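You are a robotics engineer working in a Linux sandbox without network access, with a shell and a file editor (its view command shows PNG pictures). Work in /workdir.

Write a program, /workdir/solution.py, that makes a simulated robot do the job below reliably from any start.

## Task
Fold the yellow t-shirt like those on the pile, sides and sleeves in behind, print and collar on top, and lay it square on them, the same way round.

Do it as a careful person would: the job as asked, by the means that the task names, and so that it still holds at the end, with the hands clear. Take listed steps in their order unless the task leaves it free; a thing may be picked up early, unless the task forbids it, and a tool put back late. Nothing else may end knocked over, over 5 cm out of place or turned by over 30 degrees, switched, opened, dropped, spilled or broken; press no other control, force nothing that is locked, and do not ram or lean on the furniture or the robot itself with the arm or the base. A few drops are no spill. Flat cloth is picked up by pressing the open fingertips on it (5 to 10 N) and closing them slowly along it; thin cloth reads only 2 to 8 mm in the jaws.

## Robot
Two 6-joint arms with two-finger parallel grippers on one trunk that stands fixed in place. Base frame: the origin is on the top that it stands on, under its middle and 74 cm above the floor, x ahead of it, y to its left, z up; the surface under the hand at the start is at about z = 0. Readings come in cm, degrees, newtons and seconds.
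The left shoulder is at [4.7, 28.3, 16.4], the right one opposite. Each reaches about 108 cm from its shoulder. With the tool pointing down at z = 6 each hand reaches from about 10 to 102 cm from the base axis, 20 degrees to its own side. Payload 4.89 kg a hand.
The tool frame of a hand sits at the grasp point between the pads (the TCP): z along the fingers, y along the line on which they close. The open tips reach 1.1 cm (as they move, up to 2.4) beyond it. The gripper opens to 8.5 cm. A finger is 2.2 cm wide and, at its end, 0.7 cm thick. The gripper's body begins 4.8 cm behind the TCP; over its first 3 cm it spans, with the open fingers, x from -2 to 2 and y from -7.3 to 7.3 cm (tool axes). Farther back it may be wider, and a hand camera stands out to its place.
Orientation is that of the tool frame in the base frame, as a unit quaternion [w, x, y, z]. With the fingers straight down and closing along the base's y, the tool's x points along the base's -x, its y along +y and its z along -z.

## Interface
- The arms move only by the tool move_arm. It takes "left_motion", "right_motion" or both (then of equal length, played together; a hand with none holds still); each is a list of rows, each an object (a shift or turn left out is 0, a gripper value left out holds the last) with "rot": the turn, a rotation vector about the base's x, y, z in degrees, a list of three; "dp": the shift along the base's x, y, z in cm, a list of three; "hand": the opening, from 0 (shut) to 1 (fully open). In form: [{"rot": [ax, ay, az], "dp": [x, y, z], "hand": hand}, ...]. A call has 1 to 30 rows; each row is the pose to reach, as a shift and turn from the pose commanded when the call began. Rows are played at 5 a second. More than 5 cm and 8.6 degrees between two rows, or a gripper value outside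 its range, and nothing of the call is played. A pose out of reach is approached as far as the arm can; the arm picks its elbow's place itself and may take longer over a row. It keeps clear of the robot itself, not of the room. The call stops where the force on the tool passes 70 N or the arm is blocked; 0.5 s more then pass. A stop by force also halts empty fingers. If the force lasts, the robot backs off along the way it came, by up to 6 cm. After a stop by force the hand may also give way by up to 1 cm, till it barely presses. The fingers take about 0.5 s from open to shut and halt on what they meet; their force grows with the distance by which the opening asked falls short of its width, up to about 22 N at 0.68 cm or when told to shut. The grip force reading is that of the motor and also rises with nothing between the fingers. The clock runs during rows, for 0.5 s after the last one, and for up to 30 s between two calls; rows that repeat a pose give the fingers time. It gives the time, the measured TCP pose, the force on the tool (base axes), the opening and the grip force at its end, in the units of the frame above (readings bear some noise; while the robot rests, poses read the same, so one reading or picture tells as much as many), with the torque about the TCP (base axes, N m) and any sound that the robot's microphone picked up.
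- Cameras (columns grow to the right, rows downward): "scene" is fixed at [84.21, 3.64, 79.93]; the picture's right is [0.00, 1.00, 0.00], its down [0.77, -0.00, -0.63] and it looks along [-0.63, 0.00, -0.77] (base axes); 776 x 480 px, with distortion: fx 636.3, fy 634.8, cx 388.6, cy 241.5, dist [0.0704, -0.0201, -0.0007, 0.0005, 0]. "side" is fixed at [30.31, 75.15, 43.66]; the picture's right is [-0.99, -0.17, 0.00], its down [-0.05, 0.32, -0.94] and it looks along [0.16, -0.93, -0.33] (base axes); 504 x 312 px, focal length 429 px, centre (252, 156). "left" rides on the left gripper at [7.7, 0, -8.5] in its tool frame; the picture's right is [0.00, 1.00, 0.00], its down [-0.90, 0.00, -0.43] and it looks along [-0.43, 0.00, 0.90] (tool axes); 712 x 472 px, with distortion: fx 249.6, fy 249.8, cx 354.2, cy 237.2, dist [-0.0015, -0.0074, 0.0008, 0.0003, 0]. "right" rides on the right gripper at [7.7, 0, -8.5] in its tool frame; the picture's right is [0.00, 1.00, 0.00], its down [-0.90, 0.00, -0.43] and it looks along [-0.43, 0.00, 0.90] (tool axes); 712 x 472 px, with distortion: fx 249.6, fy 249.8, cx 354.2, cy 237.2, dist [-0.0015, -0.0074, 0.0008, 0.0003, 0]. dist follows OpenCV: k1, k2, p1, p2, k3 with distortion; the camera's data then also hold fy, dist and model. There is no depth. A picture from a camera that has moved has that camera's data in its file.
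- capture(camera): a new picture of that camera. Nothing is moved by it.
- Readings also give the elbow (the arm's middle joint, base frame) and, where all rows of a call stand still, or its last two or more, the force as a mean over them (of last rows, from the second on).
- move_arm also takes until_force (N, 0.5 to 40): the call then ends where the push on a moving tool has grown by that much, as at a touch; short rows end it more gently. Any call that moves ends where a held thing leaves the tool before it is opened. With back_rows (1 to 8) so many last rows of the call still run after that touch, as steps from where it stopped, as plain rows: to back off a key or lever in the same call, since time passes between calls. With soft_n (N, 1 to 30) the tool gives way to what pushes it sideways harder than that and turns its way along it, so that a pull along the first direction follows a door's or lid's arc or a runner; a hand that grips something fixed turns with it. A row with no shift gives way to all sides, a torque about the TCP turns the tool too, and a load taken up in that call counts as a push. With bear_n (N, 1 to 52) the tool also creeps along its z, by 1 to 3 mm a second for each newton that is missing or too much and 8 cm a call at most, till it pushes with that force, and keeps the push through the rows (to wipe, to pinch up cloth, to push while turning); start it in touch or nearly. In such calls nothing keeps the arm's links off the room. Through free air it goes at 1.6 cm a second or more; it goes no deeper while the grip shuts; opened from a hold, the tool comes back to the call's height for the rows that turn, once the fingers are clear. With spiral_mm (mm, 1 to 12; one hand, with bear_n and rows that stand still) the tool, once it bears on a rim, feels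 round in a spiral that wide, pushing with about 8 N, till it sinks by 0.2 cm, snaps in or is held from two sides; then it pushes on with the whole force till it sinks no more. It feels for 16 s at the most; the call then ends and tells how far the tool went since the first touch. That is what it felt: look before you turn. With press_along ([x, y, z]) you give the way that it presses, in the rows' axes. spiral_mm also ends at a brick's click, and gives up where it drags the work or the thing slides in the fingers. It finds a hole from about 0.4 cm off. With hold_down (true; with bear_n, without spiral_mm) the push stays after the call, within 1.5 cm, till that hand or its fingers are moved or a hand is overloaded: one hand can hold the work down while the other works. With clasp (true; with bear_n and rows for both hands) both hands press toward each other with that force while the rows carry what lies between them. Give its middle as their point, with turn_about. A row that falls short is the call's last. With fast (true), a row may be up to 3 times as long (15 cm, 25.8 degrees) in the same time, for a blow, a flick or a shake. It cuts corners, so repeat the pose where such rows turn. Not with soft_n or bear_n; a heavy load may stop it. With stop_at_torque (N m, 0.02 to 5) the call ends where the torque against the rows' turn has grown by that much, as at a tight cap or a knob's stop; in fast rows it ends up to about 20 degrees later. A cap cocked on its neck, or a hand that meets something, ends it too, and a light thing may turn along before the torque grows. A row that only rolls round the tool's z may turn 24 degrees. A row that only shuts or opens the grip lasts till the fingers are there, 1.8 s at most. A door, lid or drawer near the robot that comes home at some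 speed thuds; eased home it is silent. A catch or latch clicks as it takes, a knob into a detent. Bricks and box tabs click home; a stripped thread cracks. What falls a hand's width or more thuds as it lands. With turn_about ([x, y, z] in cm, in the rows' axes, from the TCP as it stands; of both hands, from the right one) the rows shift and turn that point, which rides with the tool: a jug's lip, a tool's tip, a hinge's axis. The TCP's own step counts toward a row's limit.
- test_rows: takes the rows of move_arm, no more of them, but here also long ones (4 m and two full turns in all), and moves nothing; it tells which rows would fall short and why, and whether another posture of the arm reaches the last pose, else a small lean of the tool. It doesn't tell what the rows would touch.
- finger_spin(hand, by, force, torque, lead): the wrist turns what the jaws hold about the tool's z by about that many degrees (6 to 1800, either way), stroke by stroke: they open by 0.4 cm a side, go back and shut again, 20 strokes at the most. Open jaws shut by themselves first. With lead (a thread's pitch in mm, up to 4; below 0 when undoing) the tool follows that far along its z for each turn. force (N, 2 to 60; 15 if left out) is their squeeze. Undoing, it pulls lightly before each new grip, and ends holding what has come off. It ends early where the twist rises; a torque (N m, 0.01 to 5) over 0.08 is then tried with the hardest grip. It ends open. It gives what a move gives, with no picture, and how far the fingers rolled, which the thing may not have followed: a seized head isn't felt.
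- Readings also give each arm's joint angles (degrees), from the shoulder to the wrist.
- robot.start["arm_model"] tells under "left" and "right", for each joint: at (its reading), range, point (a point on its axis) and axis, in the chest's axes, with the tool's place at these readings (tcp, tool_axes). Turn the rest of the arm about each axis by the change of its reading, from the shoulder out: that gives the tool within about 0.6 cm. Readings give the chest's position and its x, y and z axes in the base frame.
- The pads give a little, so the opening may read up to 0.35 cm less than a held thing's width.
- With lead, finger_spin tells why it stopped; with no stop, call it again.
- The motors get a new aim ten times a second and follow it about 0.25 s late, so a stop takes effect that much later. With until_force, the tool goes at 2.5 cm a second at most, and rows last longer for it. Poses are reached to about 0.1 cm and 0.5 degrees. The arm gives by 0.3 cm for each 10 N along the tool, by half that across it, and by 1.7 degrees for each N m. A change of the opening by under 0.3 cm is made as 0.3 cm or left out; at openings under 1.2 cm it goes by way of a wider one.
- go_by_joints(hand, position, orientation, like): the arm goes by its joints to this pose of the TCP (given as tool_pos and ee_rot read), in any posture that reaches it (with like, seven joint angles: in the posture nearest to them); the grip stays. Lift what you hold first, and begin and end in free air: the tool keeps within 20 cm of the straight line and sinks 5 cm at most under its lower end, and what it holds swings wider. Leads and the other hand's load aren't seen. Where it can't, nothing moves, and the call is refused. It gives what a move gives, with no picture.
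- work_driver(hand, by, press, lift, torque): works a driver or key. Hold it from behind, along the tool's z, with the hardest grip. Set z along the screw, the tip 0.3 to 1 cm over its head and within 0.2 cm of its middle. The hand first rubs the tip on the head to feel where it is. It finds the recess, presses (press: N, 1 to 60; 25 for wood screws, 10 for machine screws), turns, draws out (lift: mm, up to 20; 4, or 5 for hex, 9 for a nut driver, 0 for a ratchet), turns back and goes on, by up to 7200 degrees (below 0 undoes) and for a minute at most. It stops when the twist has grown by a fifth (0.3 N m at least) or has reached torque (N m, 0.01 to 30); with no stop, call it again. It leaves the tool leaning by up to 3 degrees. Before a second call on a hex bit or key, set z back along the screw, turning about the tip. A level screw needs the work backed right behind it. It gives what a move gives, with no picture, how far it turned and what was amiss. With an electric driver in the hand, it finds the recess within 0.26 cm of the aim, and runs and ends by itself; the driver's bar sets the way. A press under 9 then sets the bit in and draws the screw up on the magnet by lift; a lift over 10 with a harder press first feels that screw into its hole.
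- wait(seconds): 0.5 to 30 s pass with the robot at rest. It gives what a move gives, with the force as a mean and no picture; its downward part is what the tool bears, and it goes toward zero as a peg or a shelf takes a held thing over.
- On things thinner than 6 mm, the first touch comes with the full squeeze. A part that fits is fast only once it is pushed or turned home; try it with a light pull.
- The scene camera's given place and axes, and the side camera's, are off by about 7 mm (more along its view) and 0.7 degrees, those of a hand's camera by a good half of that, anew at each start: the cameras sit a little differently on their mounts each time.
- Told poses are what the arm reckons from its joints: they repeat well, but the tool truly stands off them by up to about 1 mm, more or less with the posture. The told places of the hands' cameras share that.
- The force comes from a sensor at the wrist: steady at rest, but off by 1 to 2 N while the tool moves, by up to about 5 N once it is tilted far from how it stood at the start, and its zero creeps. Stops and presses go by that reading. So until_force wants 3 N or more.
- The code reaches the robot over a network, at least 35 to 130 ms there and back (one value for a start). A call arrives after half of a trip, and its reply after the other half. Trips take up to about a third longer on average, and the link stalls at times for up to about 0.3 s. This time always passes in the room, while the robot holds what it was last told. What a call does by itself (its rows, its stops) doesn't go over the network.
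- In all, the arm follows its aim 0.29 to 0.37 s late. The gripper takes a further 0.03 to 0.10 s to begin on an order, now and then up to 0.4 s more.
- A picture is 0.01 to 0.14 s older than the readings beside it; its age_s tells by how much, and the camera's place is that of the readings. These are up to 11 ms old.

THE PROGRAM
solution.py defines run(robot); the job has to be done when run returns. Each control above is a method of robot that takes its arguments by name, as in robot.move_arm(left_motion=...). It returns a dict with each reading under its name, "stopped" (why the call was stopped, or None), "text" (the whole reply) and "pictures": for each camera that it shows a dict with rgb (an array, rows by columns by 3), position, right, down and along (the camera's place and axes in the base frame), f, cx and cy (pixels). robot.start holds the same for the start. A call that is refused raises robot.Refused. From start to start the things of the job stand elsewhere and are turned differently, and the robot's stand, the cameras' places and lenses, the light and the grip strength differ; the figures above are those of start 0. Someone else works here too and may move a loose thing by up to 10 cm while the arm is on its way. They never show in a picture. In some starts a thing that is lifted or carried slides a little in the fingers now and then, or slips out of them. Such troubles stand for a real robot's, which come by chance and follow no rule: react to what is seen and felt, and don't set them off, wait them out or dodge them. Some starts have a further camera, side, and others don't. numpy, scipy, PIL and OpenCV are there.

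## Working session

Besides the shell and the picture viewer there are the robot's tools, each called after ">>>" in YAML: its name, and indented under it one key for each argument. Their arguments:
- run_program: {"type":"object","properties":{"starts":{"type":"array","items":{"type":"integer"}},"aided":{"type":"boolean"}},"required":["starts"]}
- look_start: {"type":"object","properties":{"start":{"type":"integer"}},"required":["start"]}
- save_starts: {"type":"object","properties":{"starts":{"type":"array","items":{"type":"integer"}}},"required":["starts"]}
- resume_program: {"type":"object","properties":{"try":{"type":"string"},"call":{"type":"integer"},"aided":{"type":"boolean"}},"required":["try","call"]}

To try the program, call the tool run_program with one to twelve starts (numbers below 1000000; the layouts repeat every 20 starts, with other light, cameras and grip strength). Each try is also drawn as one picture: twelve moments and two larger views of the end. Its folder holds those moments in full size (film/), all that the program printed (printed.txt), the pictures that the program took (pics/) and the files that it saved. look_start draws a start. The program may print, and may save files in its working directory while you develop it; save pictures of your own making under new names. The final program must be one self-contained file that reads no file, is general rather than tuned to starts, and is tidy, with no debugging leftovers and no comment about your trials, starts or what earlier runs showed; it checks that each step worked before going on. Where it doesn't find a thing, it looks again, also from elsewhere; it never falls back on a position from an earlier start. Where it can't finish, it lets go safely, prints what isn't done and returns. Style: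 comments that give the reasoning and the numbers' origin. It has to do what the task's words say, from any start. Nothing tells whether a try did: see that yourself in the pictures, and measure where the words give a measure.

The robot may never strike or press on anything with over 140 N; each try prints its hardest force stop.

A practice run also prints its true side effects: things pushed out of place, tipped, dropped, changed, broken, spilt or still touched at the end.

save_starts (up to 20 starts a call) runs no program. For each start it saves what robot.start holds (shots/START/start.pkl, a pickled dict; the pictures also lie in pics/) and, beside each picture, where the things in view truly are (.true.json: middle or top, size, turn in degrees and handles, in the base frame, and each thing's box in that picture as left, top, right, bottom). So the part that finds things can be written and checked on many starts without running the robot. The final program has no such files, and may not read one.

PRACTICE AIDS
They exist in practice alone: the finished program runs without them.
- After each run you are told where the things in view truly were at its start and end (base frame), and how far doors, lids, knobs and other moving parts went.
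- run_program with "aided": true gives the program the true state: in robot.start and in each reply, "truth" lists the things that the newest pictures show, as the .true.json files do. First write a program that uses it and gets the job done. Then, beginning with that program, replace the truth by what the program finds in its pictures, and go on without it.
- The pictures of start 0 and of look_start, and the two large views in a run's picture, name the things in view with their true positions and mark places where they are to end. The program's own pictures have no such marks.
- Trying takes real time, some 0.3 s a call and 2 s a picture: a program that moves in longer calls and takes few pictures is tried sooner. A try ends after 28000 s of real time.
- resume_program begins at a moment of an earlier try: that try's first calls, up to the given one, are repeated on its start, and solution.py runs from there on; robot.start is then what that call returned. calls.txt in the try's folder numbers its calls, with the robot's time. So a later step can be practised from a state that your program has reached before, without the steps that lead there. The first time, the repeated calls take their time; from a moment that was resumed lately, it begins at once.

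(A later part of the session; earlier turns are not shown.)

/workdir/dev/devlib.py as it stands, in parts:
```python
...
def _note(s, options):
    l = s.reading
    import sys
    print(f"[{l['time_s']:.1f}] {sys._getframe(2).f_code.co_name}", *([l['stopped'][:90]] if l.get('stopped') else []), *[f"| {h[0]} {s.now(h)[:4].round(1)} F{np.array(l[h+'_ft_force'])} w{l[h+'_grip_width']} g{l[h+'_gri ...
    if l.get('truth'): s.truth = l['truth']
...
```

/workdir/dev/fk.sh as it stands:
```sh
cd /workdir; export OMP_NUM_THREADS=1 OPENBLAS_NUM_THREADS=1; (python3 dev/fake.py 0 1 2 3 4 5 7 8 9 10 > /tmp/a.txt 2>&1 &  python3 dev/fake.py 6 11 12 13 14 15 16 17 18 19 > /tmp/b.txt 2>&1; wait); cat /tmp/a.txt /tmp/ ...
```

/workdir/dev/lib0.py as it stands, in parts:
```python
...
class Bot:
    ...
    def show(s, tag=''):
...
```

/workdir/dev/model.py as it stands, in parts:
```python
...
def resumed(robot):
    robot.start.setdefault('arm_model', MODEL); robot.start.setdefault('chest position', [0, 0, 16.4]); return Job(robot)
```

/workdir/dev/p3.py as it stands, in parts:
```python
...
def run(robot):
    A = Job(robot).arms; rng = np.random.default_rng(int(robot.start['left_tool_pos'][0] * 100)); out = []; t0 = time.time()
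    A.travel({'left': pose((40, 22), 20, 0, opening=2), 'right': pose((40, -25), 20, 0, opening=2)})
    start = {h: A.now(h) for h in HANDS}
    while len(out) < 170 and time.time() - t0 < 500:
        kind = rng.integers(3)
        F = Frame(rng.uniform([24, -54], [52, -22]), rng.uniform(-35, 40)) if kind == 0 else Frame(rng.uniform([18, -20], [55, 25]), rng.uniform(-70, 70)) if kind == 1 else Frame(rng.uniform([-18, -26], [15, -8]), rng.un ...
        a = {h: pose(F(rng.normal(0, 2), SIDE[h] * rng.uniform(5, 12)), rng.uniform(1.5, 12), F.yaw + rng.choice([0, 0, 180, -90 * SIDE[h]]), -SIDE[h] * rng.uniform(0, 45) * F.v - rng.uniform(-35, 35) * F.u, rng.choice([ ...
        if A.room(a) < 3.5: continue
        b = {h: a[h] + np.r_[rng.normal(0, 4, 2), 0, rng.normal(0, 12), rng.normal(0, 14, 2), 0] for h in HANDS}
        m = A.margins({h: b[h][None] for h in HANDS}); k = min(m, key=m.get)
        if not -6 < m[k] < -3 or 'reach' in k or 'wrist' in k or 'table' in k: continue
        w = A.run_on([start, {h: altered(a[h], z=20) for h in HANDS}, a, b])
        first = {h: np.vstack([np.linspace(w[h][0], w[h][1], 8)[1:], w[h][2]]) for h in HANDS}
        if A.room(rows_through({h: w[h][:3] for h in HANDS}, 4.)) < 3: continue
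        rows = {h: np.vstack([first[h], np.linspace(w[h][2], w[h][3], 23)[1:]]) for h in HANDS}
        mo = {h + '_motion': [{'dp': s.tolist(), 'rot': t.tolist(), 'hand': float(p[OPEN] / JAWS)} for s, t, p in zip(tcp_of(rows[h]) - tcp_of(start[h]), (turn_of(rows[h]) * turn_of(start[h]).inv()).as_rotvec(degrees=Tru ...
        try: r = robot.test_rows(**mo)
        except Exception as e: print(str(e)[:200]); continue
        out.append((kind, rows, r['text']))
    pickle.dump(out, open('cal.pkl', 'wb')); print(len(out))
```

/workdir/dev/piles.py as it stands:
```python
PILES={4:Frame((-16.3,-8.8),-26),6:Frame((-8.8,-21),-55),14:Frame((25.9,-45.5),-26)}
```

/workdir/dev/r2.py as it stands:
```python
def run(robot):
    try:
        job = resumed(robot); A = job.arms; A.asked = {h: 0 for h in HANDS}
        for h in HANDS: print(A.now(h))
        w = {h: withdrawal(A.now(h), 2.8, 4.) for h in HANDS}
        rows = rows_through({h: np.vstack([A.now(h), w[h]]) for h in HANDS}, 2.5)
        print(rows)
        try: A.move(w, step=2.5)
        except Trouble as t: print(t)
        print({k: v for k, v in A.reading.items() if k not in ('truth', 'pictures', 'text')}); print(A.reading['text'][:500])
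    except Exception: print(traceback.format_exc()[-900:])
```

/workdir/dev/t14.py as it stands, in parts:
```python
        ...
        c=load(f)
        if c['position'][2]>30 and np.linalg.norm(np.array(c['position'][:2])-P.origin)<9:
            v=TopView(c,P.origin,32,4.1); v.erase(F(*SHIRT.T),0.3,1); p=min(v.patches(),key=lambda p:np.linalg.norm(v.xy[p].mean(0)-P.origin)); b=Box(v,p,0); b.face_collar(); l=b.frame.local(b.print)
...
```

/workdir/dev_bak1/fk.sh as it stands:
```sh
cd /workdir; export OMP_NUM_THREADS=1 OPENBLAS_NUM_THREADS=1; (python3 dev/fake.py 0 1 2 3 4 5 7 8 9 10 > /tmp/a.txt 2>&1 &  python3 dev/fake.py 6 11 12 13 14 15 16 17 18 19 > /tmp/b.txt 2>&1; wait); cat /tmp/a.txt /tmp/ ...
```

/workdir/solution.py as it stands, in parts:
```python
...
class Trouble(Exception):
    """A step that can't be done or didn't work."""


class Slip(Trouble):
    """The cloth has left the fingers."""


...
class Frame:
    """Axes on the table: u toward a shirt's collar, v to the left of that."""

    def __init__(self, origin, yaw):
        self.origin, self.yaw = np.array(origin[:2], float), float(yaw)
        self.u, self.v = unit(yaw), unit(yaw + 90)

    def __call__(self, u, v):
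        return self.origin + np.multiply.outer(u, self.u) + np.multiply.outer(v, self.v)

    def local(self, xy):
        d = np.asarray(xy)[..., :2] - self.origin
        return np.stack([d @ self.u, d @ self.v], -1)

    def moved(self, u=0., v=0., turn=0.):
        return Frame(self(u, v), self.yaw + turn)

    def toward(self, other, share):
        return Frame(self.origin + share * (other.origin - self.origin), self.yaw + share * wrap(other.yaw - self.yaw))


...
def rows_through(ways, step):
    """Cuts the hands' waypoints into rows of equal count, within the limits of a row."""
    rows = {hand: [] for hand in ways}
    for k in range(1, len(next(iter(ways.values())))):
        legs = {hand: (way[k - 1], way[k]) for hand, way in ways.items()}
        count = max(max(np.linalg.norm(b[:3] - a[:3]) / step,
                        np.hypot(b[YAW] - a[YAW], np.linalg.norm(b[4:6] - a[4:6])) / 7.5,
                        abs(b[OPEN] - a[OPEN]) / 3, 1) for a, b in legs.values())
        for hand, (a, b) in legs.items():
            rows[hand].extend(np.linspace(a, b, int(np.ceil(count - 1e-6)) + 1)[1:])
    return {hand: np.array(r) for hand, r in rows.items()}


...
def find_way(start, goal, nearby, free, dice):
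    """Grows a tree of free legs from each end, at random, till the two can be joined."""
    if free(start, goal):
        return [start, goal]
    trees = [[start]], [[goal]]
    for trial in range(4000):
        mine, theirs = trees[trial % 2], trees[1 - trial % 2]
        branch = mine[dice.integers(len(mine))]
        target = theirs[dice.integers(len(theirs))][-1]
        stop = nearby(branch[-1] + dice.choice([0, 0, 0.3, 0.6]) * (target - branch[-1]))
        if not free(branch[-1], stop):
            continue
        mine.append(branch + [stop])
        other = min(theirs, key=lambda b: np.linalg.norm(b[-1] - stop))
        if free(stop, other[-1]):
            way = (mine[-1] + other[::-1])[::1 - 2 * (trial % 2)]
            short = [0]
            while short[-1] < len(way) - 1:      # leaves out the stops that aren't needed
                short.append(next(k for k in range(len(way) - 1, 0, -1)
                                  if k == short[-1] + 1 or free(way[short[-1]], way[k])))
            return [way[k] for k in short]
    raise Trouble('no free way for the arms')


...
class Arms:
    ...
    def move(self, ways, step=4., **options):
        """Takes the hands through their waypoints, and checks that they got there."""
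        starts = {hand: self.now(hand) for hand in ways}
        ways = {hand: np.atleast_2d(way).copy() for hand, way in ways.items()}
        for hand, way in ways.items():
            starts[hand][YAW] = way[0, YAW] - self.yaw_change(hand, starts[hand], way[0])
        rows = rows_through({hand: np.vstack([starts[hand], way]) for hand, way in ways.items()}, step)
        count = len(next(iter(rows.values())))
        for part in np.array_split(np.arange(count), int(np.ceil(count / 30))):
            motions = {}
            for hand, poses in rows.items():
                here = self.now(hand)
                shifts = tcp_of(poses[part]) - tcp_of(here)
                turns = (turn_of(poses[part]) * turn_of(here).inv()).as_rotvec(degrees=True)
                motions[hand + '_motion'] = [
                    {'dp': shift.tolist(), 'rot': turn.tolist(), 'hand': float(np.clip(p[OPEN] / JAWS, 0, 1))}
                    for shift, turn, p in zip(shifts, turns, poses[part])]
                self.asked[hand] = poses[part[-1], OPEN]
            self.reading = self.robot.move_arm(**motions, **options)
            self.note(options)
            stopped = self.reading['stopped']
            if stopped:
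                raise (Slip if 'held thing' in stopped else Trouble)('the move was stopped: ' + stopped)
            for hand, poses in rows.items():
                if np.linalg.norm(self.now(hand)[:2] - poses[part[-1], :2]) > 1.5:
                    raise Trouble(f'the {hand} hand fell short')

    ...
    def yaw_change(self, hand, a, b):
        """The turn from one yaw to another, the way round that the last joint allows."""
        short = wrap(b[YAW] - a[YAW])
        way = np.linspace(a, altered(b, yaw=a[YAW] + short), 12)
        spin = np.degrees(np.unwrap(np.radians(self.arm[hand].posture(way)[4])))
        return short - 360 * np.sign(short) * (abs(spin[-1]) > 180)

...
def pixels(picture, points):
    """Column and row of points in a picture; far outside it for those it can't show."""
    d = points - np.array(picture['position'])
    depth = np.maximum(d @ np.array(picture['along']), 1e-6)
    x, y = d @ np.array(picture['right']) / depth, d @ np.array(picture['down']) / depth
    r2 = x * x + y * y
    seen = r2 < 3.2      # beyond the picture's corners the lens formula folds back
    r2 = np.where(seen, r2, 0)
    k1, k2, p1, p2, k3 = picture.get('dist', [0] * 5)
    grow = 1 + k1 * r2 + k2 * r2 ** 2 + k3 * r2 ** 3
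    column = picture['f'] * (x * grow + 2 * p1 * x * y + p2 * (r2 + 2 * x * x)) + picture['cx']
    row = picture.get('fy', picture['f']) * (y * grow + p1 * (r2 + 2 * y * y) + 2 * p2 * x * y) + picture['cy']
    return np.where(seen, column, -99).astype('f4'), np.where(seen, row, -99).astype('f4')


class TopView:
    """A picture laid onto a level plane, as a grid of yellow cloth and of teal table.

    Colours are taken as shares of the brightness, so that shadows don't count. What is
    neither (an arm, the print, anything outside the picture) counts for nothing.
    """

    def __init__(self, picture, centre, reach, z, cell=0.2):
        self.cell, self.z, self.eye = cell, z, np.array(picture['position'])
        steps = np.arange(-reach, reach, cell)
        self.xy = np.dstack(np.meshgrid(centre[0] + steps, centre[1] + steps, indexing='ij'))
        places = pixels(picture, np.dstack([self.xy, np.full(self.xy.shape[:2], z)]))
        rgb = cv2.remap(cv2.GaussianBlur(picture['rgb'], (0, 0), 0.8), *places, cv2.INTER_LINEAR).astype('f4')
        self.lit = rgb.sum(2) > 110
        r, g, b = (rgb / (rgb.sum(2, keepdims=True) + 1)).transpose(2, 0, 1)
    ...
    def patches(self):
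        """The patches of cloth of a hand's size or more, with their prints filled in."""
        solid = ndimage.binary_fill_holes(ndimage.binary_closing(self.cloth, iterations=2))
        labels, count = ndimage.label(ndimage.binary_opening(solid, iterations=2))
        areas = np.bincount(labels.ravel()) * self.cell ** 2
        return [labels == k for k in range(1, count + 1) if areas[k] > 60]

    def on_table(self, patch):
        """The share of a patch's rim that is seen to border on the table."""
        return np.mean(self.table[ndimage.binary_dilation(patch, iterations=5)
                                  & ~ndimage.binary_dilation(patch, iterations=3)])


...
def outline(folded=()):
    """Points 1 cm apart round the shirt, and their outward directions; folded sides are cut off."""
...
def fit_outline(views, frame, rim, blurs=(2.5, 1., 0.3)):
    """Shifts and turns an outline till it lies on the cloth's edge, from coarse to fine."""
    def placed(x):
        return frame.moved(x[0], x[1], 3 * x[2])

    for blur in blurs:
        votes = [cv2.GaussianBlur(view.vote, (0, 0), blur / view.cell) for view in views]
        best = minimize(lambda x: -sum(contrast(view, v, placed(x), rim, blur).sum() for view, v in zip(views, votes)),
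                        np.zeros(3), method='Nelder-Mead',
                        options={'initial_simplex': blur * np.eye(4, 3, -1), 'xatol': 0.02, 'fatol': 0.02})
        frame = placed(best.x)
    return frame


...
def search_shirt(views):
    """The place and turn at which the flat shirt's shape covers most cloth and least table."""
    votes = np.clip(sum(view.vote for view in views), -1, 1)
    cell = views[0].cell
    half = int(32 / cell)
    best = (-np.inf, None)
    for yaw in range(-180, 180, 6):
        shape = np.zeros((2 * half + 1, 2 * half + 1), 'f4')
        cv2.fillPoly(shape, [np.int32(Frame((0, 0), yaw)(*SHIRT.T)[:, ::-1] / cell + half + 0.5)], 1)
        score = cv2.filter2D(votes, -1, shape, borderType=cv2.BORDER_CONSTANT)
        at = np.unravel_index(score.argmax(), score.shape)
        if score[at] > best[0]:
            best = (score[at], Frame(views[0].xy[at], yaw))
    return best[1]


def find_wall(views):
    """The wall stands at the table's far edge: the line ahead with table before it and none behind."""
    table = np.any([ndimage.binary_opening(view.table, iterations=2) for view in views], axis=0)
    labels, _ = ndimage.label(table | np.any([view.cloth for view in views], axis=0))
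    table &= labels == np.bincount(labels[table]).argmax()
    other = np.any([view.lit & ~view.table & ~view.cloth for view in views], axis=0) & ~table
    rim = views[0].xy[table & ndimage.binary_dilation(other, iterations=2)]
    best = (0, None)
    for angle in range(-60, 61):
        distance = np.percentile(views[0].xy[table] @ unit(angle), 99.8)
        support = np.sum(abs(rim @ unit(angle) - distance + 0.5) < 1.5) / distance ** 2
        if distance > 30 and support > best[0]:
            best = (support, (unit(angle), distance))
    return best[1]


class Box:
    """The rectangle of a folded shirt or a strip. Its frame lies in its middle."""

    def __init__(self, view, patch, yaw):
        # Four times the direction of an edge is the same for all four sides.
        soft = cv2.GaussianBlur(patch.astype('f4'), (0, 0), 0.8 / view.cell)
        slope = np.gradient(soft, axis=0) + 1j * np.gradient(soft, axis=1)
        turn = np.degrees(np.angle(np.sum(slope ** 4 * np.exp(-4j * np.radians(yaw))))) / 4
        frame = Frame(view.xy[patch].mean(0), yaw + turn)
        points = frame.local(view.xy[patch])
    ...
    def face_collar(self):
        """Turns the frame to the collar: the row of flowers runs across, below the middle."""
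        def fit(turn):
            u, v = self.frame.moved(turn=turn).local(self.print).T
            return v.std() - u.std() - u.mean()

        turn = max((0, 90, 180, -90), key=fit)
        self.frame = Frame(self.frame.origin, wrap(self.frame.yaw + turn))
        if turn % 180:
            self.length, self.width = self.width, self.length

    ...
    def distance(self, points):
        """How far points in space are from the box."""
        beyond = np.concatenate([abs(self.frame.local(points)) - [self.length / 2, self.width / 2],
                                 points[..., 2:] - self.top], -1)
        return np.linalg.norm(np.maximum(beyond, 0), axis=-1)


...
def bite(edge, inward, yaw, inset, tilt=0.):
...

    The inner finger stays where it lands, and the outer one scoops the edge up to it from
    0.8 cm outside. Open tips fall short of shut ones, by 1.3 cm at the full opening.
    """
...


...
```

```bash
cd /workdir; cat > dev/core.py <<'E'
"""Folds the t-shirt that lies face down on the table, and lays it on the pile.

The sides and sleeves are folded in, then the hem up to the shoulders. That bundle is
turned over, so that print and collar are on top, and carried level onto the pile. Each
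step begins with a look from the right hand's camera, which also checks the step before.
Where the arms lack room for a step, the cloth is first slid over the table.
Lengths are in cm and angles in degrees, in the base frame.
"""
import itertools
from collections import namedtuple

import cv2
import numpy as np
from scipy import ndimage
from scipy.optimize import minimize
from scipy.spatial.transform import Rotation

HANDS = ('left', 'right')
SIDE = {'left': 1, 'right': -1}


class Trouble(Exception):
    """A step that can't be done or didn't work."""


class Slip(Trouble):
    """The cloth has left the fingers."""


# ---------------------------------------------------------------- plane geometry

def sind(angle):
    return np.sin(np.radians(angle))


def cosd(angle):
    return np.cos(np.radians(angle))


def unit(angle):
    return np.array([cosd(angle), sind(angle)])


def heading(d):
    return np.degrees(np.arctan2(d[1], d[0]))


def wrap(angle):
    return (angle + 180) % 360 - 180


class Frame:
    """Axes on the table: u toward a shirt's collar, v to the left of that."""

    def __init__(self, origin, yaw):
        self.origin, self.yaw = np.array(origin[:2], float), float(yaw)
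        self.u, self.v = unit(yaw), unit(yaw + 90)

    def __call__(self, u, v):
        return self.origin + np.multiply.outer(u, self.u) + np.multiply.outer(v, self.v)

    def local(self, xy):
        d = np.asarray(xy)[..., :2] - self.origin
        return np.stack([d @ self.u, d @ self.v], -1)

    def moved(self, u=0., v=0., turn=0.):
        return Frame(self(u, v), self.yaw + turn)

    def toward(self, other, share):
        return Frame(self.origin + share * (other.origin - self.origin),
                     self.yaw + share * wrap(other.yaw - self.yaw))


# ---------------------------------------------------------------- hand poses
# A pose is seven numbers: the place of the shut fingertips (x, y, z), the yaw (the
# jaws close across it and the camera sits behind it), the lean (where the fingers
# point away from straight down, x and y in degrees) and the opening.

TIP = 2.4        # the shut fingertips reach this far beyond the TCP
JAWS = 8.52      # the full opening
Z, YAW, LEAN, OPENING = 2, 3, slice(4, 6), 6
DOWN = Rotation.from_quat([0, 1, 0, 0])


def pose(xy, z, yaw, lean=(0., 0.), opening=0.):
    return np.array([xy[0], xy[1], z, yaw, lean[0], lean[1], opening], float)


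def altered(p, shift=(0., 0.), rise=0., **values):
    q = p + np.r_[shift, rise, 0, 0, 0, 0]
    for name, value in values.items():
        q[{'z': Z, 'yaw': YAW, 'lean': LEAN, 'opening': OPENING}[name]] = value
    return q


def turn_of(p):
    zero = np.zeros_like(p[..., 0])
    lean = Rotation.from_rotvec(np.stack([p[..., 5], -p[..., 4], zero], -1), degrees=True)
    return lean * Rotation.from_rotvec(np.stack([zero, zero, p[..., YAW]], -1), degrees=True) * DOWN


def tcp_of(p):
    return p[..., :3] - turn_of(p).apply([0, 0, TIP])


def rows_through(ways, step):
    """Cuts the hands' waypoints into rows of equal count, within the limits of a row."""
    rows = {hand: [] for hand in ways}
    for k in range(1, len(next(iter(ways.values())))):
        legs = {hand: (way[k - 1], way[k]) for hand, way in ways.items()}
        count = max(max(np.linalg.norm(b[:3] - a[:3]) / step,
                        np.hypot(b[YAW] - a[YAW], np.linalg.norm(b[LEAN] - a[LEAN])) / 7.5,
                        abs(b[OPENING] - a[OPENING]) / 3, 1) for a, b in legs.values())
        for hand, (a, b) in legs.items():
            rows[hand].extend(np.linspace(a, b, int(np.ceil(count - 1e-6)) + 1)[1:])
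    return {hand: np.array(r) for hand, r in rows.items()}


# ---------------------------------------------------------------- room for the arms

class Arm:
    """One arm, elbow up, as a chain of balls (x, y, z, radius).

    Its lengths come from the arm model; its thickness is taken from the pictures, and
    is about that with which the robot itself reckons.
    """

    # The hand in its tool frame: body, wrist, camera and the box opposite.
    HAND = np.array([[0, 0, -8.5, 3.8], [0, 0, -12, 4.2], [0, 0, -16, 4.4], [0, 0, -20, 4.2],
                     [0, 0, -24, 4.3], [0, 0, -26.5, 4.3], [7.7, 0, -8.8, 2.3], [5, 0, -11, 1.3],
                     [-3.3, 0, -9.5, 2.0], [-3.3, 0, -12, 2.0]])
    # One finger: y when shut, y gained per cm of opening, z, radius.
    FINGER = np.array([[0.1, 0.5, 1.2, 1.2], [0.8, 0.5, -1.3, 1.3], [2.7, 0.3, -4.6, 2.1],
                       [4.0, 0.14, -7.0, 2.1]])

    def __init__(self, model, chest):
        point = np.array(model['point']) + chest
        self.base = point[0]
        radial = point[6] - point[5]
        across = unit(heading(radial) + 90)
        self.shoulder_out = (point[1] - point[0])[:2] @ across
        self.wrist_out = (point[5] - point[0])[:2] @ across
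        self.upper = np.hypot((point[3] - point[1])[:2] @ unit(heading(radial)), point[3][2] - point[1][2])
        self.fore = np.linalg.norm(point[4] - point[3])
        self.link = np.linalg.norm(radial[:2])
        self.tool = point[5][2] - (model['tcp'][2] + chest[2])
        self.spin_limit = model['range'][6][1]

    def posture(self, poses):
        """Balls of the hand, the forearm and the rest; the spare reach; the last joint's angle."""
        axes = turn_of(poses).as_matrix()
        tcp = poses[:, :3] - TIP * axes[:, :, 2]
        wrist = tcp - self.tool * axes[:, :, 2]
        away = (wrist - self.base)[:, :2]
        far = np.linalg.norm(away, axis=1)
        swing = np.arctan2(away[:, 1], away[:, 0]) - np.arcsin(np.clip(self.wrist_out / far, -1, 1))
        radial = np.c_[np.cos(swing), np.sin(swing), 0 * swing]
        across = np.c_[-np.sin(swing), np.cos(swing), 0 * swing]
        link = np.cross(axes[:, :, 2], across)
        link /= np.linalg.norm(link, axis=1)[:, None]
        knee = wrist - self.link * link
        end = knee - self.wrist_out * across
        out, up = np.sum((end - self.base) * radial, 1), end[:, 2] - self.base[2]
        span = np.hypot(out, up)
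        rise = np.arctan2(up, out) + np.arccos(np.clip(
            (self.upper ** 2 + span ** 2 - self.fore ** 2) / (2 * self.upper * span), -1, 1))
        elbow = self.base + self.upper * (np.cos(rise)[:, None] * radial + np.outer(np.sin(rise), [0, 0, 1]))
        # Folded to under 15.5 cm, the wrist meets the upper arm.
        spare = np.minimum.reduce([self.upper + self.fore - 1 - span, span - 15.5, far - abs(self.wrist_out) - 2])
        spin = np.arctan2(-np.sum(link * axes[:, :, 1], 1), -np.sum(link * axes[:, :, 0], 1))

        def chain(a, b, count, radius):
            t = np.linspace(0, 1, count)[None, :, None]
            return np.dstack([a[:, None] + t * (b - a)[:, None], np.full((len(a), count), radius)])

        local = np.tile(self.HAND, (len(poses), 1, 1))
        for sign in (1, -1):
            finger = np.tile(self.FINGER, (len(poses), 1, 1))
            finger[:, :, 1] = sign * (finger[:, :, 0] + finger[:, :, 1] * poses[:, OPENING, None])
            finger[:, :, 0] = 0
            local = np.hstack([local, finger])
        hand = np.dstack([tcp[:, None] + local[:, :, :3] @ axes.transpose(0, 2, 1), local[:, :, 3]])
        foot, side = self.base + 0 * tcp, self.shoulder_out * across
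        forearm = np.hstack([chain(elbow + 1.1 * side, elbow, 4, 6.0), chain(elbow, end, 10, 4.2),
                             chain(end - 0.1 * (knee - end), knee, 4, 4.2), chain(knee - 2 * link, wrist, 4, 4.3)])
        root = np.hstack([chain(foot * [1, 1, 0.1], foot, 4, 7.0), chain(foot, foot + 1.1 * side, 4, 7.4),
                          chain(foot + side, elbow + side, 9, 5.4)])
        return hand, forearm, root, spare, np.degrees(np.unwrap(spin))

    def spin_room(self, spin):
        """What the last joint has left along a way, with 4 degrees counted as a cm."""
        return (self.spin_limit - 3 - abs(spin).max()) / 4


def gap(a, b):
    """The least distance between two sets of balls, which are compared row by row."""
    d = np.linalg.norm(a[:, :, None, :3] - b[:, None, :, :3], axis=-1)
    return (d - a[:, :, None, 3] - b[:, None, :, 3]).min()


def find_way(start, goal, nearby, free, dice):
    """Grows a tree of free legs from each end, at random, till the two can be joined."""
    if free(start, goal):
        return [start, goal]
    trees = [[start]], [[goal]]
    for turn in range(4000):
        mine, theirs = trees[turn % 2], trees[1 - turn % 2]
        branch = mine[dice.integers(len(mine))]
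        target = theirs[dice.integers(len(theirs))][-1]
        stop = nearby(branch[-1] + dice.choice([0, 0, 0.3, 0.6]) * (target - branch[-1]))
        if not free(branch[-1], stop):
            continue
        mine.append(branch + [stop])
        other = min(theirs, key=lambda b: np.linalg.norm(b[-1] - stop))
        if free(stop, other[-1]):
            way = other + mine[-1][::-1] if turn % 2 else mine[-1] + other[::-1]
            needed = [0]
            while needed[-1] < len(way) - 1:
                needed.append(next(k for k in range(len(way) - 1, 0, -1)
                                   if k == needed[-1] + 1 or free(way[needed[-1]], way[k])))
            return [way[k] for k in needed]
    raise Trouble('there is no free way for the arms')


# The robot's camera mast between the arms, measured in the side pictures: its foot,
# the plate on that, and the pole, which leans back.
MAST = np.array([[[0, 0, 1.5, 5.3], [0, 0, 5, 4.2]] + [[x, 0, 9.5, 3.2] for x in (-8.5, -5, -1.5, 2, 5.2)]
                 + [[-0.24 * (z - 10), 0, z, 2.2] for z in range(13, 85, 3)]])
HOVER = 12.      # fingertips this high clear the pile with a shirt on it
SAFETY = 1.      # room that doesn't count, for the errors of this model


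class Arms:
    """Moves the two hands, and tells how much room they have."""

    def __init__(self, robot):
        self.robot, self.reading = robot, robot.start
        chest = np.array(robot.start['chest position'])
        self.arm = {hand: Arm(robot.start['arm_model'][hand], chest) for hand in HANDS}
        self.wall = None     # its outward direction and its distance
        self.pile = None
        self.asked = {hand: self.width(hand) for hand in HANDS}
        self.dice = np.random.default_rng(0)

    def now(self, hand):
        w, x, y, z = self.reading[hand + '_ee_rot']
        turn = Rotation.from_quat([x, y, z, w])
        along = turn.apply([0, 0, 1])
        lean = np.degrees(np.arccos(min(1, -along[2]))) * unit(heading(along))
        upright = turn_of(pose((0, 0), 0, 0, lean)).inv() * turn
        tip = np.array(self.reading[hand + '_tool_pos']) + TIP * along
        return pose(tip, tip[2], -heading(upright.apply([1, 0, 0])), lean, self.asked[hand])

    def width(self, hand):
        return self.reading[hand + '_grip_width']

    def push(self, hand):
        return self.reading[hand + '_ft_force'][2]

    def room(self, rows, loaded=False):
        """The least room along these rows of poses. A hand left out isn't counted."""
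        gaps, arms, roots = [], [], []
        for hand, poses in rows.items():
            poses = np.atleast_2d(poses)
            tool, forearm, root, spare, spin = self.arm[hand].posture(poses)
            moving = np.hstack([tool, forearm])
            arms.append(np.hstack([moving, root]))
            roots.append(root)
            gaps += [spare.min() + SAFETY, self.arm[hand].spin_room(spin) + SAFETY, gap(tool, root),
                     gap(arms[-1], MAST), (forearm[..., 2] - forearm[..., 3]).min()]
            if self.wall:
                gaps.append((self.wall[1] - moving[..., :2] @ self.wall[0] - moving[..., 3]).min())
            if self.pile:
                beside = moving[poses[:, Z] < self.pile.top]      # fingertips above it may touch it
                gaps.append(np.min(self.pile.distance(beside[..., :3]) - beside[..., 3], initial=99) + SAFETY)
        if len(arms) == 2:
            gaps.append(gap(*arms))
        if loaded:      # the bundle, which sags between the hands
            load = (rows['left'] + rows['right'])[:, None, :4] / 2 * [1, 1, 1, 0] + [0, 0, -3, 7]
            gaps += [gap(load, balls) for balls in roots + [MAST]]
        return min(gaps) - SAFETY

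    def motions(self, rows):
        """Rows of poses as the robot takes them."""
        motions = {}
        for hand, poses in rows.items():
            here = self.now(hand)
            shifts = tcp_of(poses) - tcp_of(here)
            turns = (turn_of(poses) * turn_of(here).inv()).as_rotvec(degrees=True)
            motions[hand + '_motion'] = [
                {'dp': shift.tolist(), 'rot': turn.tolist(), 'hand': float(np.clip(p[OPENING] / JAWS, 0, 1))}
                for shift, turn, p in zip(shifts, turns, poses)]
        return motions

    def allowed(self, ways):
        """Whether the robot, by its own reckoning, can follow these ways from where it is."""
        rows = {hand: way[np.linspace(0, len(way) - 1, 30).round().astype(int)] for hand, way in ways.items()}
        return 'fall short' not in self.robot.test_rows(**self.motions(rows))['text']

    def move(self, ways, step=4., **options):
        """Takes the hands through their waypoints, and checks that they got there."""
        ways = {hand: np.atleast_2d(way) for hand, way in ways.items()}
        for hand, way in ways.items():
            here = self.now(hand)
            ways[hand] = np.vstack([altered(here, yaw=way[0, YAW] - self.yaw_change(hand, here, way[0])), way])
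        rows = rows_through(ways, step)
        count = len(next(iter(rows.values())))
        for part in np.array_split(np.arange(count), int(np.ceil(count / 30))):
            aims = {hand: poses[part] for hand, poses in rows.items()}
            self.reading = self.robot.move_arm(**self.motions(aims), **options)
            self.asked.update({hand: poses[-1, OPENING] for hand, poses in aims.items()})
            stopped = self.reading['stopped']
            if stopped:
                raise (Slip if 'held thing' in stopped else Trouble)('a move was stopped: ' + stopped)
            for hand, poses in aims.items():
                if np.linalg.norm(self.now(hand)[:2] - poses[-1, :2]) > 1.5:
                    raise Trouble(f'the {hand} hand fell short')

    def yaw_change(self, hand, a, b):
        """The turn from one yaw to another, the way round that the last joint allows."""
        short = wrap(b[YAW] - a[YAW])
        spin = self.arm[hand].posture(np.linspace(a, altered(b, yaw=a[YAW] + short), 12))[4]
        return short - 360 * np.sign(short) * (abs(spin[-1]) > 180)

    def through(self, stops):
        """Each hand's way through these pairs of poses, with the yaw running on without jumps."""
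        ways = {}
        for hand, poses in zip(HANDS, np.swapaxes(stops, 0, 1)):
            way = [poses[0]]
            for p in poses[1:]:
                way.append(altered(p, yaw=way[-1][YAW] + self.yaw_change(hand, way[-1], p)))
            ways[hand] = np.array(way)
        return ways

    def travel(self, goals):
        """Takes both hands through free air: up, across and down to their goals."""
        ends = [np.array([altered(p, z=max(p[Z], HOVER)) for p in pair])
                for pair in ([self.now(hand) for hand in HANDS], [goals[hand] for hand in HANDS])]
        need = min(2., *(self.room(dict(zip(HANDS, pair))) - 0.3 for pair in ends))

        def free(a, b):
            return self.room(rows_through(self.through([a, b]), 4.)) >= need

        def nearby(pair):
            pair = pair + self.dice.normal(0, [12, 12, 8, 25, 10, 10, 0], (2, 7)) * self.dice.random((2, 1))
            pair[:, Z] = np.clip(pair[:, Z], 16, 50)
            pair[:, LEAN] *= self.dice.uniform(0.5, 1)
            return pair

        ways = self.through(find_way(*ends, nearby, free, self.dice))
        self.move({hand: np.vstack([way, altered(way[-1], z=goals[hand][Z])]) for hand, way in ways.items()}, 4.5)


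ENOUGH = 2.      # room that covers the errors of seeing and of sliding the cloth
# Places for the left hand while the right one works alone.
ASIDE = [pose(xy, 22, 0, opening=3) for xy in ((28, 36), (22, 50), (40, 42))]


def roomiest(options, room, enough=ENOUGH):
    """The first of the options with enough room, or else the one with the most; and that room.

    room also gets the most found so far, so that it can give up early.
    """
    best, most = None, -SAFETY
    for option in options:
        left = room(option, most)
        if left > most:
            best, most = option, left
        if most >= enough:
            break
    return best, most
E
cat > dev/see.py <<'E'


# ---------------------------------------------------------------- reading the pictures

def pixels(picture, points):
    """Column and row of points in a picture; far outside it for those it can't show."""
    d = points - np.array(picture['position'])
    depth = np.maximum(d @ np.array(picture['along']), 1e-6)
    x, y = d @ np.array(picture['right']) / depth, d @ np.array(picture['down']) / depth
    r2 = x * x + y * y
    seen = r2 < 3.2      # beyond the picture's corners the lens formula folds back
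    r2 = np.where(seen, r2, 0)
    k1, k2, p1, p2, k3 = picture.get('dist', [0] * 5)
    grow = 1 + k1 * r2 + k2 * r2 ** 2 + k3 * r2 ** 3
    column = picture['f'] * (x * grow + 2 * p1 * x * y + p2 * (r2 + 2 * x * x)) + picture['cx']
    row = picture.get('fy', picture['f']) * (y * grow + p1 * (r2 + 2 * y * y) + 2 * p2 * x * y) + picture['cy']
    return np.where(seen, column, -99).astype('f4'), np.where(seen, row, -99).astype('f4')


class TopView:
    """A picture laid onto a level plane, as a grid of yellow cloth and of teal table.

    Colours are taken as shares of the brightness, so that shadows don't count. What is
    neither (an arm, the print, anything outside the picture) counts for nothing. By
    default the grid covers all that the hands reach.
    """

    def __init__(self, picture, z=0.3, centre=(30, 0), reach=80, cell=0.8):
        self.cell, self.z, self.eye = cell, z, np.array(picture['position'])
        steps = np.arange(-reach, reach, cell)
        self.xy = np.dstack(np.meshgrid(centre[0] + steps, centre[1] + steps, indexing='ij'))
        places = pixels(picture, np.dstack([self.xy, np.full(self.xy.shape[:2], z)]))
        rgb = cv2.remap(cv2.GaussianBlur(picture['rgb'], (0, 0), 0.8), *places, cv2.INTER_LINEAR).astype('f4')
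        self.lit = rgb.sum(2) > 110
        r, g, b = (rgb / (rgb.sum(2, keepdims=True) + 1)).transpose(2, 0, 1)
        # In glare the yellow burns out to white, while the table still lacks red.
        burnt = rgb[..., :2].min(2) > 240
        self.cloth = self.lit & (r - b > 0.09) & (g - b > 0.11) & (abs(g - r + 0.07) < 0.12) | burnt
        # g + b - 2r is 0.18 or more on the table (less in glare), 0.11 at most on the grey-green wall.
        least = np.interp(rgb[..., 1], [190, 245], [0.145, 0.05])
        self.table = self.lit & ~burnt & (g + b - 2 * r > least) & (b - r > least / 5) & (b - g < 0.06)
        # b - g is -0.14 or less on plain yellow, and near or over 0 on the flowers.
        self.printed = self.lit & ~burnt & (b - g > -0.08)
        self.vote = self.cloth.astype('f4') - self.table

    def sample(self, grid, xy):
        return ndimage.map_coordinates(grid, ((xy - self.xy[0, 0]) / self.cell).T, order=1)

    def erase(self, cloth, margin):
        """Leaves out another piece of cloth, which is seen at its own height."""
        eye = self.eye[:2]
        seen = eye + (cloth.frame(*cloth.rim[0].T) - eye) * (self.eye[2] - self.z) / (self.eye[2] - cloth.top)
        shape = np.zeros(self.cloth.shape, 'u1')
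        cv2.fillPoly(shape, [np.int32((seen - self.xy[0, 0])[:, ::-1] / self.cell + 0.5)], 1)
        if shape.any():
            self.cloth &= ndimage.distance_transform_edt(shape == 0) * self.cell > margin

    def patches(self):
        """The patches of cloth of a hand's size or more, with their prints filled in."""
        solid = ndimage.binary_fill_holes(ndimage.binary_closing(self.cloth, iterations=2))
        labels, count = ndimage.label(ndimage.binary_opening(solid, iterations=2))
        areas = np.bincount(labels.ravel()) * self.cell ** 2
        return [labels == k for k in range(1, count + 1) if areas[k] > 60]

    def on_table(self, patch):
        """The share of a patch's rim that is seen to border on the table."""
        ring = ndimage.binary_dilation(patch, iterations=5) & ~ndimage.binary_dilation(patch, iterations=3)
        return self.table[ring].sum() / max(ring.sum(), 1)


def rim_of(corners):
    """Points 1 cm apart round a polygon that runs anticlockwise, and their outward directions."""
    points = np.vstack([np.linspace(a, b, int(np.linalg.norm(b - a)) or 1, endpoint=False)
                        for a, b in zip(corners, np.roll(corners, -1, 0))])
    along = np.roll(points, -1, 0) - np.roll(points, 1, 0)
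    return np.array([points, along[:, ::-1] * [1, -1] / np.linalg.norm(along, axis=1)[:, None]])


# The left half of the flat shirt's outline (u from its middle, v): hem, armpit, the
# sleeve's two corners, shoulder, collar. Measured in the hand pictures.
HEM, BODY = -20., 15.05
HALF_SHIRT = np.array([[HEM, BODY], [3.4, 15.1], [1.6, 18.8], [10.3, 24.0], [16.2, 12.7], [19.5, 5.0], [18.5, 2.0]])
SHIRT = np.vstack([HALF_SHIRT * [1, -1], HALF_SHIRT[::-1]])


class Shirt:
    """The spread shirt, as it is or with its left side folded in along v = fold."""

    length, top = -2 * HEM, 0.3

    def __init__(self, frame, fold=None):
        self.frame, self.sides = frame, (fold or BODY, BODY)
        self.rim = self.cut_edges = rim_of(SHIRT)
        if fold:
            # Where the fold really lies varies, so only the other edges tell the shirt's place.
            self.cut_edges = self.rim[:, self.rim[0, :, 1] < fold - 2]
            over = self.rim[0, :, 1] > fold
            self.rim[0, over, 1], self.rim[1, over] = fold + 0.3, (0, 1)


def contrast(view, votes, frame, rim, width):
    """At each point of a rim: 1 with cloth inside and table outside, 0 where it isn't seen."""
    points, outward = rim
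    inside, outside = (view.sample(votes, frame(*(points + s * width * outward).T)) for s in (-1, 1))
    return (inside - outside) / 2


def fit_rim(views, frame, rim, blurs, stretch=0.):
    """Shifts and turns a rim till it lies on the cloth's edge, from coarse to fine.

    Gives its frame and its scale, which is free to change only with some stretch.
    """
    scale = 1.
    for blur in blurs:
        votes = [cv2.GaussianBlur(view.vote, (0, 0), blur / view.cell) for view in views]

        def placed(x):
            return frame.moved(x[0], x[1], 3 * x[2]), scale + stretch * x[3]

        def misfit(x):
            at, size = placed(x)
            return -sum(contrast(view, v, at, (size * rim[0], rim[1]), blur).sum() for view, v in zip(views, votes))

        frame, scale = placed(minimize(misfit, np.zeros(4), method='Nelder-Mead', options={
            'initial_simplex': blur * np.eye(5, 4, -1), 'xatol': 0.02, 'fatol': 0.02}).x)
    return frame, scale


def agreement(views, frame, rim, slack):
    """The shares of a rim that the views confirm, and that they deny."""
    points, outward = rim
    confirmed = np.any([contrast(view, view.vote, frame, rim, slack) > 0.9 for view in views], axis=0)
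    denied = np.any([(view.sample(view.vote, frame(*(points - slack * outward).T)) < -0.9)
                     | (view.sample(view.vote, frame(*(points + slack * outward).T)) > 0.9)
                     for view in views], axis=0)
    return confirmed.mean(), (denied & ~confirmed).mean()


def search_shirt(views):
    """The place and turn at which the flat shirt's shape covers most cloth and least table."""
    votes = np.clip(sum(view.vote for view in views), -1, 1)
    cell = views[0].cell
    half = int(32 / cell)
    best = (-np.inf, None)
    for yaw in range(-180, 180, 6):
        shape = np.zeros((2 * half + 1, 2 * half + 1), 'f4')
        cv2.fillPoly(shape, [np.int32(Frame((0, 0), yaw)(*SHIRT.T)[:, ::-1] / cell + half + 0.5)], 1)
        score = cv2.filter2D(votes, -1, shape, borderType=cv2.BORDER_CONSTANT)
        at = np.unravel_index(score.argmax(), score.shape)
        if score[at] > best[0]:
            best = (score[at], Frame(views[0].xy[at], yaw))
    return best[1]


def find_wall(views):
    """The wall stands at the table's far edge: the line ahead with table before it and none behind."""
    table = np.any([ndimage.binary_opening(view.table, iterations=2) for view in views], axis=0)
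    if not table.any():
        raise Trouble("the table isn't in sight")
    labels, _ = ndimage.label(table | np.any([view.cloth for view in views], axis=0))
    table &= labels == np.bincount(labels[table]).argmax()
    other = np.any([view.lit & ~view.table & ~view.cloth for view in views], axis=0) & ~table
    edge = views[0].xy[table & ndimage.binary_dilation(other, iterations=2)]
    best = (0, None)
    for angle in range(-60, 61):
        distance = np.percentile(views[0].xy[table] @ unit(angle), 99.8)
        support = np.sum(abs(edge @ unit(angle) - distance + 0.5) < 1.5) / distance ** 2
        if distance > 30 and support > best[0]:
            best = (support, (unit(angle), distance))
    return best[1]


class Box:
    """The rectangle of folded cloth: a strip, a bundle or the pile. Its frame lies in its middle."""

    def __init__(self, view, patch, yaw):
        # Four times the direction of an edge is the same for all four sides.
        soft = cv2.GaussianBlur(patch.astype('f4'), (0, 0), 0.8 / view.cell)
        slope = np.gradient(soft, axis=0) + 1j * np.gradient(soft, axis=1)
        turn = np.degrees(np.angle(np.sum(slope ** 4 * np.exp(-4j * np.radians(yaw))))) / 4
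        frame = Frame(view.xy[patch].mean(0), yaw + turn)
        points = frame.local(view.xy[patch])
        low, high = np.zeros(2), np.zeros(2)
        for axis in (0, 1):
            # Each side lies at the median of the ends of the middle slices.
            cuts = np.linspace(*np.percentile(points[:, 1 - axis], [12, 88]), 12)
            slices = [points[abs(points[:, 1 - axis] - cut) < 0.4, axis] for cut in cuts]
            low[axis], high[axis] = np.median([(s.min(), s.max()) for s in slices if len(s)], axis=0)
        self.frame, self.top = frame.moved(*(low + high) / 2), view.z
        self.length, self.width = high - low
        beyond = np.maximum(low - points, points - high).max(1)
        self.stray = np.sort(beyond)[-int(0.5 / view.cell ** 2)]      # the outermost half cm2 is noise
        self.fill = np.sum(beyond <= 0) * view.cell ** 2 / (self.length * self.width)
        self.in_sight = view.on_table(patch)
        flowers = view.xy[ndimage.binary_opening(view.printed & ndimage.binary_erosion(patch, iterations=5),
                                                 iterations=2)]
        self.face_up = len(flowers) * view.cell ** 2 > 5      # they cover 11 to 20 cm2
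        if self.face_up:
            self.face_collar(flowers)

    def face_collar(self, flowers):
        """Turns the frame to the collar: the row of flowers runs across, below the middle."""
        def fit(turn):
            u, v = self.frame.moved(turn=turn).local(flowers).T
            return v.std() - u.std() - u.mean()

        turn = max((0, 90, 180, -90), key=fit)
        self.frame = Frame(self.frame.origin, wrap(self.frame.yaw + turn))
        if turn % 180:
            self.length, self.width = self.width, self.length

    @property
    def sides(self):
        return self.width / 2, self.width / 2

    @property
    def rim(self):
        return rim_of(np.array([[1, 1], [-1, 1], [-1, -1], [1, -1]]) * [self.length / 2, self.width / 2])

    def distance(self, points):
        """How far points in space are from the box."""
        beyond = np.concatenate([abs(self.frame.local(points)) - [self.length / 2, self.width / 2],
                                 points[..., 2:] - self.top], -1)
        return np.linalg.norm(np.maximum(beyond, 0), axis=-1)


# ---------------------------------------------------------------- looking

# What folded cloth looks like: the height of its edge, its least and greatest length,
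# and whether the print shows. The lengths leave 3 cm or more round the usual ones.
Form = namedtuple('Form', 'name top shortest longest face_up')
STRIP = Form('strip', 0.7, 34, 42, False)
BUNDLE = Form('folded shirt', 1.5, 16, 24, False)
TURNED = Form('turned shirt', 2., 14.5, 23, True)
PILE = Form('pile', 4.1, 14, 26, True)
LAYER = 2.       # the thickness of a folded shirt; the pile shows two of them


class Eyes:
    """Finds the cloth, mostly with the right hand's camera, and remembers where the table is free."""

    def __init__(self, arms):
        self.arms, self.error = arms, np.zeros(3)
        self.pictures, self.free = [], False
        for camera in ('scene',) + HANDS:
            self.keep(arms.robot.start['pictures'][camera])

    def keep(self, picture):
        self.pictures.append(picture)
        self.overview = TopView(picture)
        self.free = self.free | self.overview.table | self.overview.cloth
        self.clearance = ndimage.distance_transform_edt(ndimage.binary_closing(self.free)) * self.overview.cell
        return picture

    def floor_room(self, xy):
        """How far these places are from the pile, the table's edges and what else stands on it."""
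        return min(self.overview.sample(self.clearance, xy).min(),
                   self.arms.pile.distance(np.c_[xy, np.zeros(len(xy))]).min())

    def pictures_from(self, *cameras):
        # The arm follows its aim late, and a picture is older than the readings beside it.
        self.arms.reading = self.arms.robot.wait(seconds=0.5)
        pictures = [dict(self.arms.robot.capture(camera=camera)['pictures'][camera]) for camera in cameras]
        for camera, picture in zip(cameras, pictures):
            if camera == 'right':
                picture['position'] = picture['position'] - self.level_axes(picture) @ self.error
        return pictures

    @staticmethod
    def level_axes(picture):
        return Rotation.from_euler('z', heading(picture['right']), degrees=True).as_matrix()

    def look_down(self, centre, yaw, height, back=0):
        """A picture from this high over a place, or this far back from it, or as near as there is room."""
        def view_poses():
            for away, turn in itertools.product((back, back + 10, back + 20), (0, 30, -30, 60, -60, 90, -90, 135, -135, 180)):
                # The camera sits 7.7 beside and 10.9 behind the tips; they stay at the picture's lower edge.
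                way, lean = unit(yaw + turn), np.degrees(np.arctan2(away, height)) - 8
                right = pose(centre + (7.7 * cosd(lean) + 10.9 * sind(lean) - away) * way,
                             height - 10.9 * cosd(lean) + 7.7 * sind(lean), yaw + turn, lean * way, JAWS)
                yield from ({'left': left, 'right': right} for left in ASIDE)

        goals, _ = roomiest(view_poses(), lambda poses, _: self.arms.room(poses))
        if goals is None:
            raise Trouble('there is no room to look')
        self.arms.travel(goals)
        return self.keep(self.pictures_from('right')[0])

    def look_outs(self):
        """The pictures at hand first, and then new ones from over the table, place by place."""
        yield list(self.pictures)
        for centre in ((35, 0), (32, -36), (30, 30), (-5, -15), (5, -60)):
            try:
                yield [self.look_down(np.array(centre), 0, 46.), *self.pictures_from('scene')]
            except Trouble:
                continue

    def find_shirt(self):
        rim = rim_of(SHIRT)
        for pictures in self.look_outs():
            views = [TopView(picture) for picture in pictures]
            frame, _ = fit_rim(views, search_shirt(views), rim, (2.5, 1.))
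            confirmed, denied = agreement(views, frame, rim, 2.)
            if confirmed > 0.35 and denied < 0.15:
                return frame
        raise Trouble('no spread shirt is in sight')

    def see_shirt(self, frame, fold=None, turn=0):
        """The shirt that is expected here. Glare and the arms hide other parts from another place."""
        for more, back in ((0, 0), (40, 12), (-40, 12)):
            picture = self.look_down(frame.origin, frame.yaw + turn + more, 46., back)
            views = [TopView(picture, Shirt.top, frame.origin, 42, 0.25)]
            frame, _ = fit_rim(views, frame, Shirt(frame, fold).cut_edges, (5., 2.5, 1., 0.3))
            shirt = Shirt(frame, fold)
            confirmed, denied = agreement(views, frame, shirt.rim, 1.5)
            if confirmed > 0.6 and denied < 0.15:
                return shirt
        raise Trouble("the shirt doesn't lie as it should")

    def calibrate(self, frame):
        """Measures how far the right camera is off its told place, by two looks at the flat shirt.

        Its sideways error turns with the hand, and its error in height changes the shirt's size.
        """
        origins, axes, heights = [], [], []
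        for turn in (-90, 90):
            frame = self.see_shirt(frame, turn=turn).frame
            view = TopView(self.pictures[-1], Shirt.top, frame.origin, 42, 0.25)
            frame, scale = fit_rim([view], frame, rim_of(SHIRT), (0.6, 0.3), 0.04)
            origins.append(view.eye[:2] + (frame.origin - view.eye[:2]) / scale)
            axes.append(self.level_axes(self.pictures[-1])[:2, :2])
            heights.append(view.eye[2] * (1 - 1 / scale))
        change = axes[0] - axes[1]      # the 0.05 leaves the error at 0 where the looks hardly differ
        sideways = np.linalg.solve(change.T @ change + 0.05 * np.eye(2), change.T @ (origins[0] - origins[1]))
        self.error = np.clip(np.r_[sideways, np.mean(heights)], -1.3, 1.3)
        return frame

    def see_box(self, frame, form, other=None):
        """The folded cloth that is expected here, by the clearest of up to three looks."""
        boxes = []
        for more, back in ((0, 0), (40, 12), (-40, 12), (0, 0)):
            picture = self.look_down(frame.origin, wrap(2 * frame.yaw) / 2 + more, max(36., form.longest + 4), back)
            view = TopView(picture, form.top, frame.origin, 34, 0.2)
            if other:
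                view.erase(other, 1.)
            patches = view.patches()
            if not patches:
                continue
            box = Box(view, min(patches, key=lambda p: np.linalg.norm(view.xy[p].mean(0) - frame.origin)), frame.yaw)
            if (form.shortest < box.length < form.longest and 13 < box.width < 23 and box.face_up == form.face_up
                    and box.fill > 0.8 and box.in_sight > 0.5):
                # Seen from the side, its thickness would add to its outline.
                if box.fill > 0.92 and box.in_sight > 0.75 and np.linalg.norm(box.frame.origin - frame.origin) < 5:
                    return box
                boxes.append(box)
                frame = box.frame
        if not boxes:
            raise Trouble(f"the {form.name} doesn't look as it should")
        return max(boxes, key=lambda box: box.fill + box.in_sight)

    def find_pile(self, shirt):
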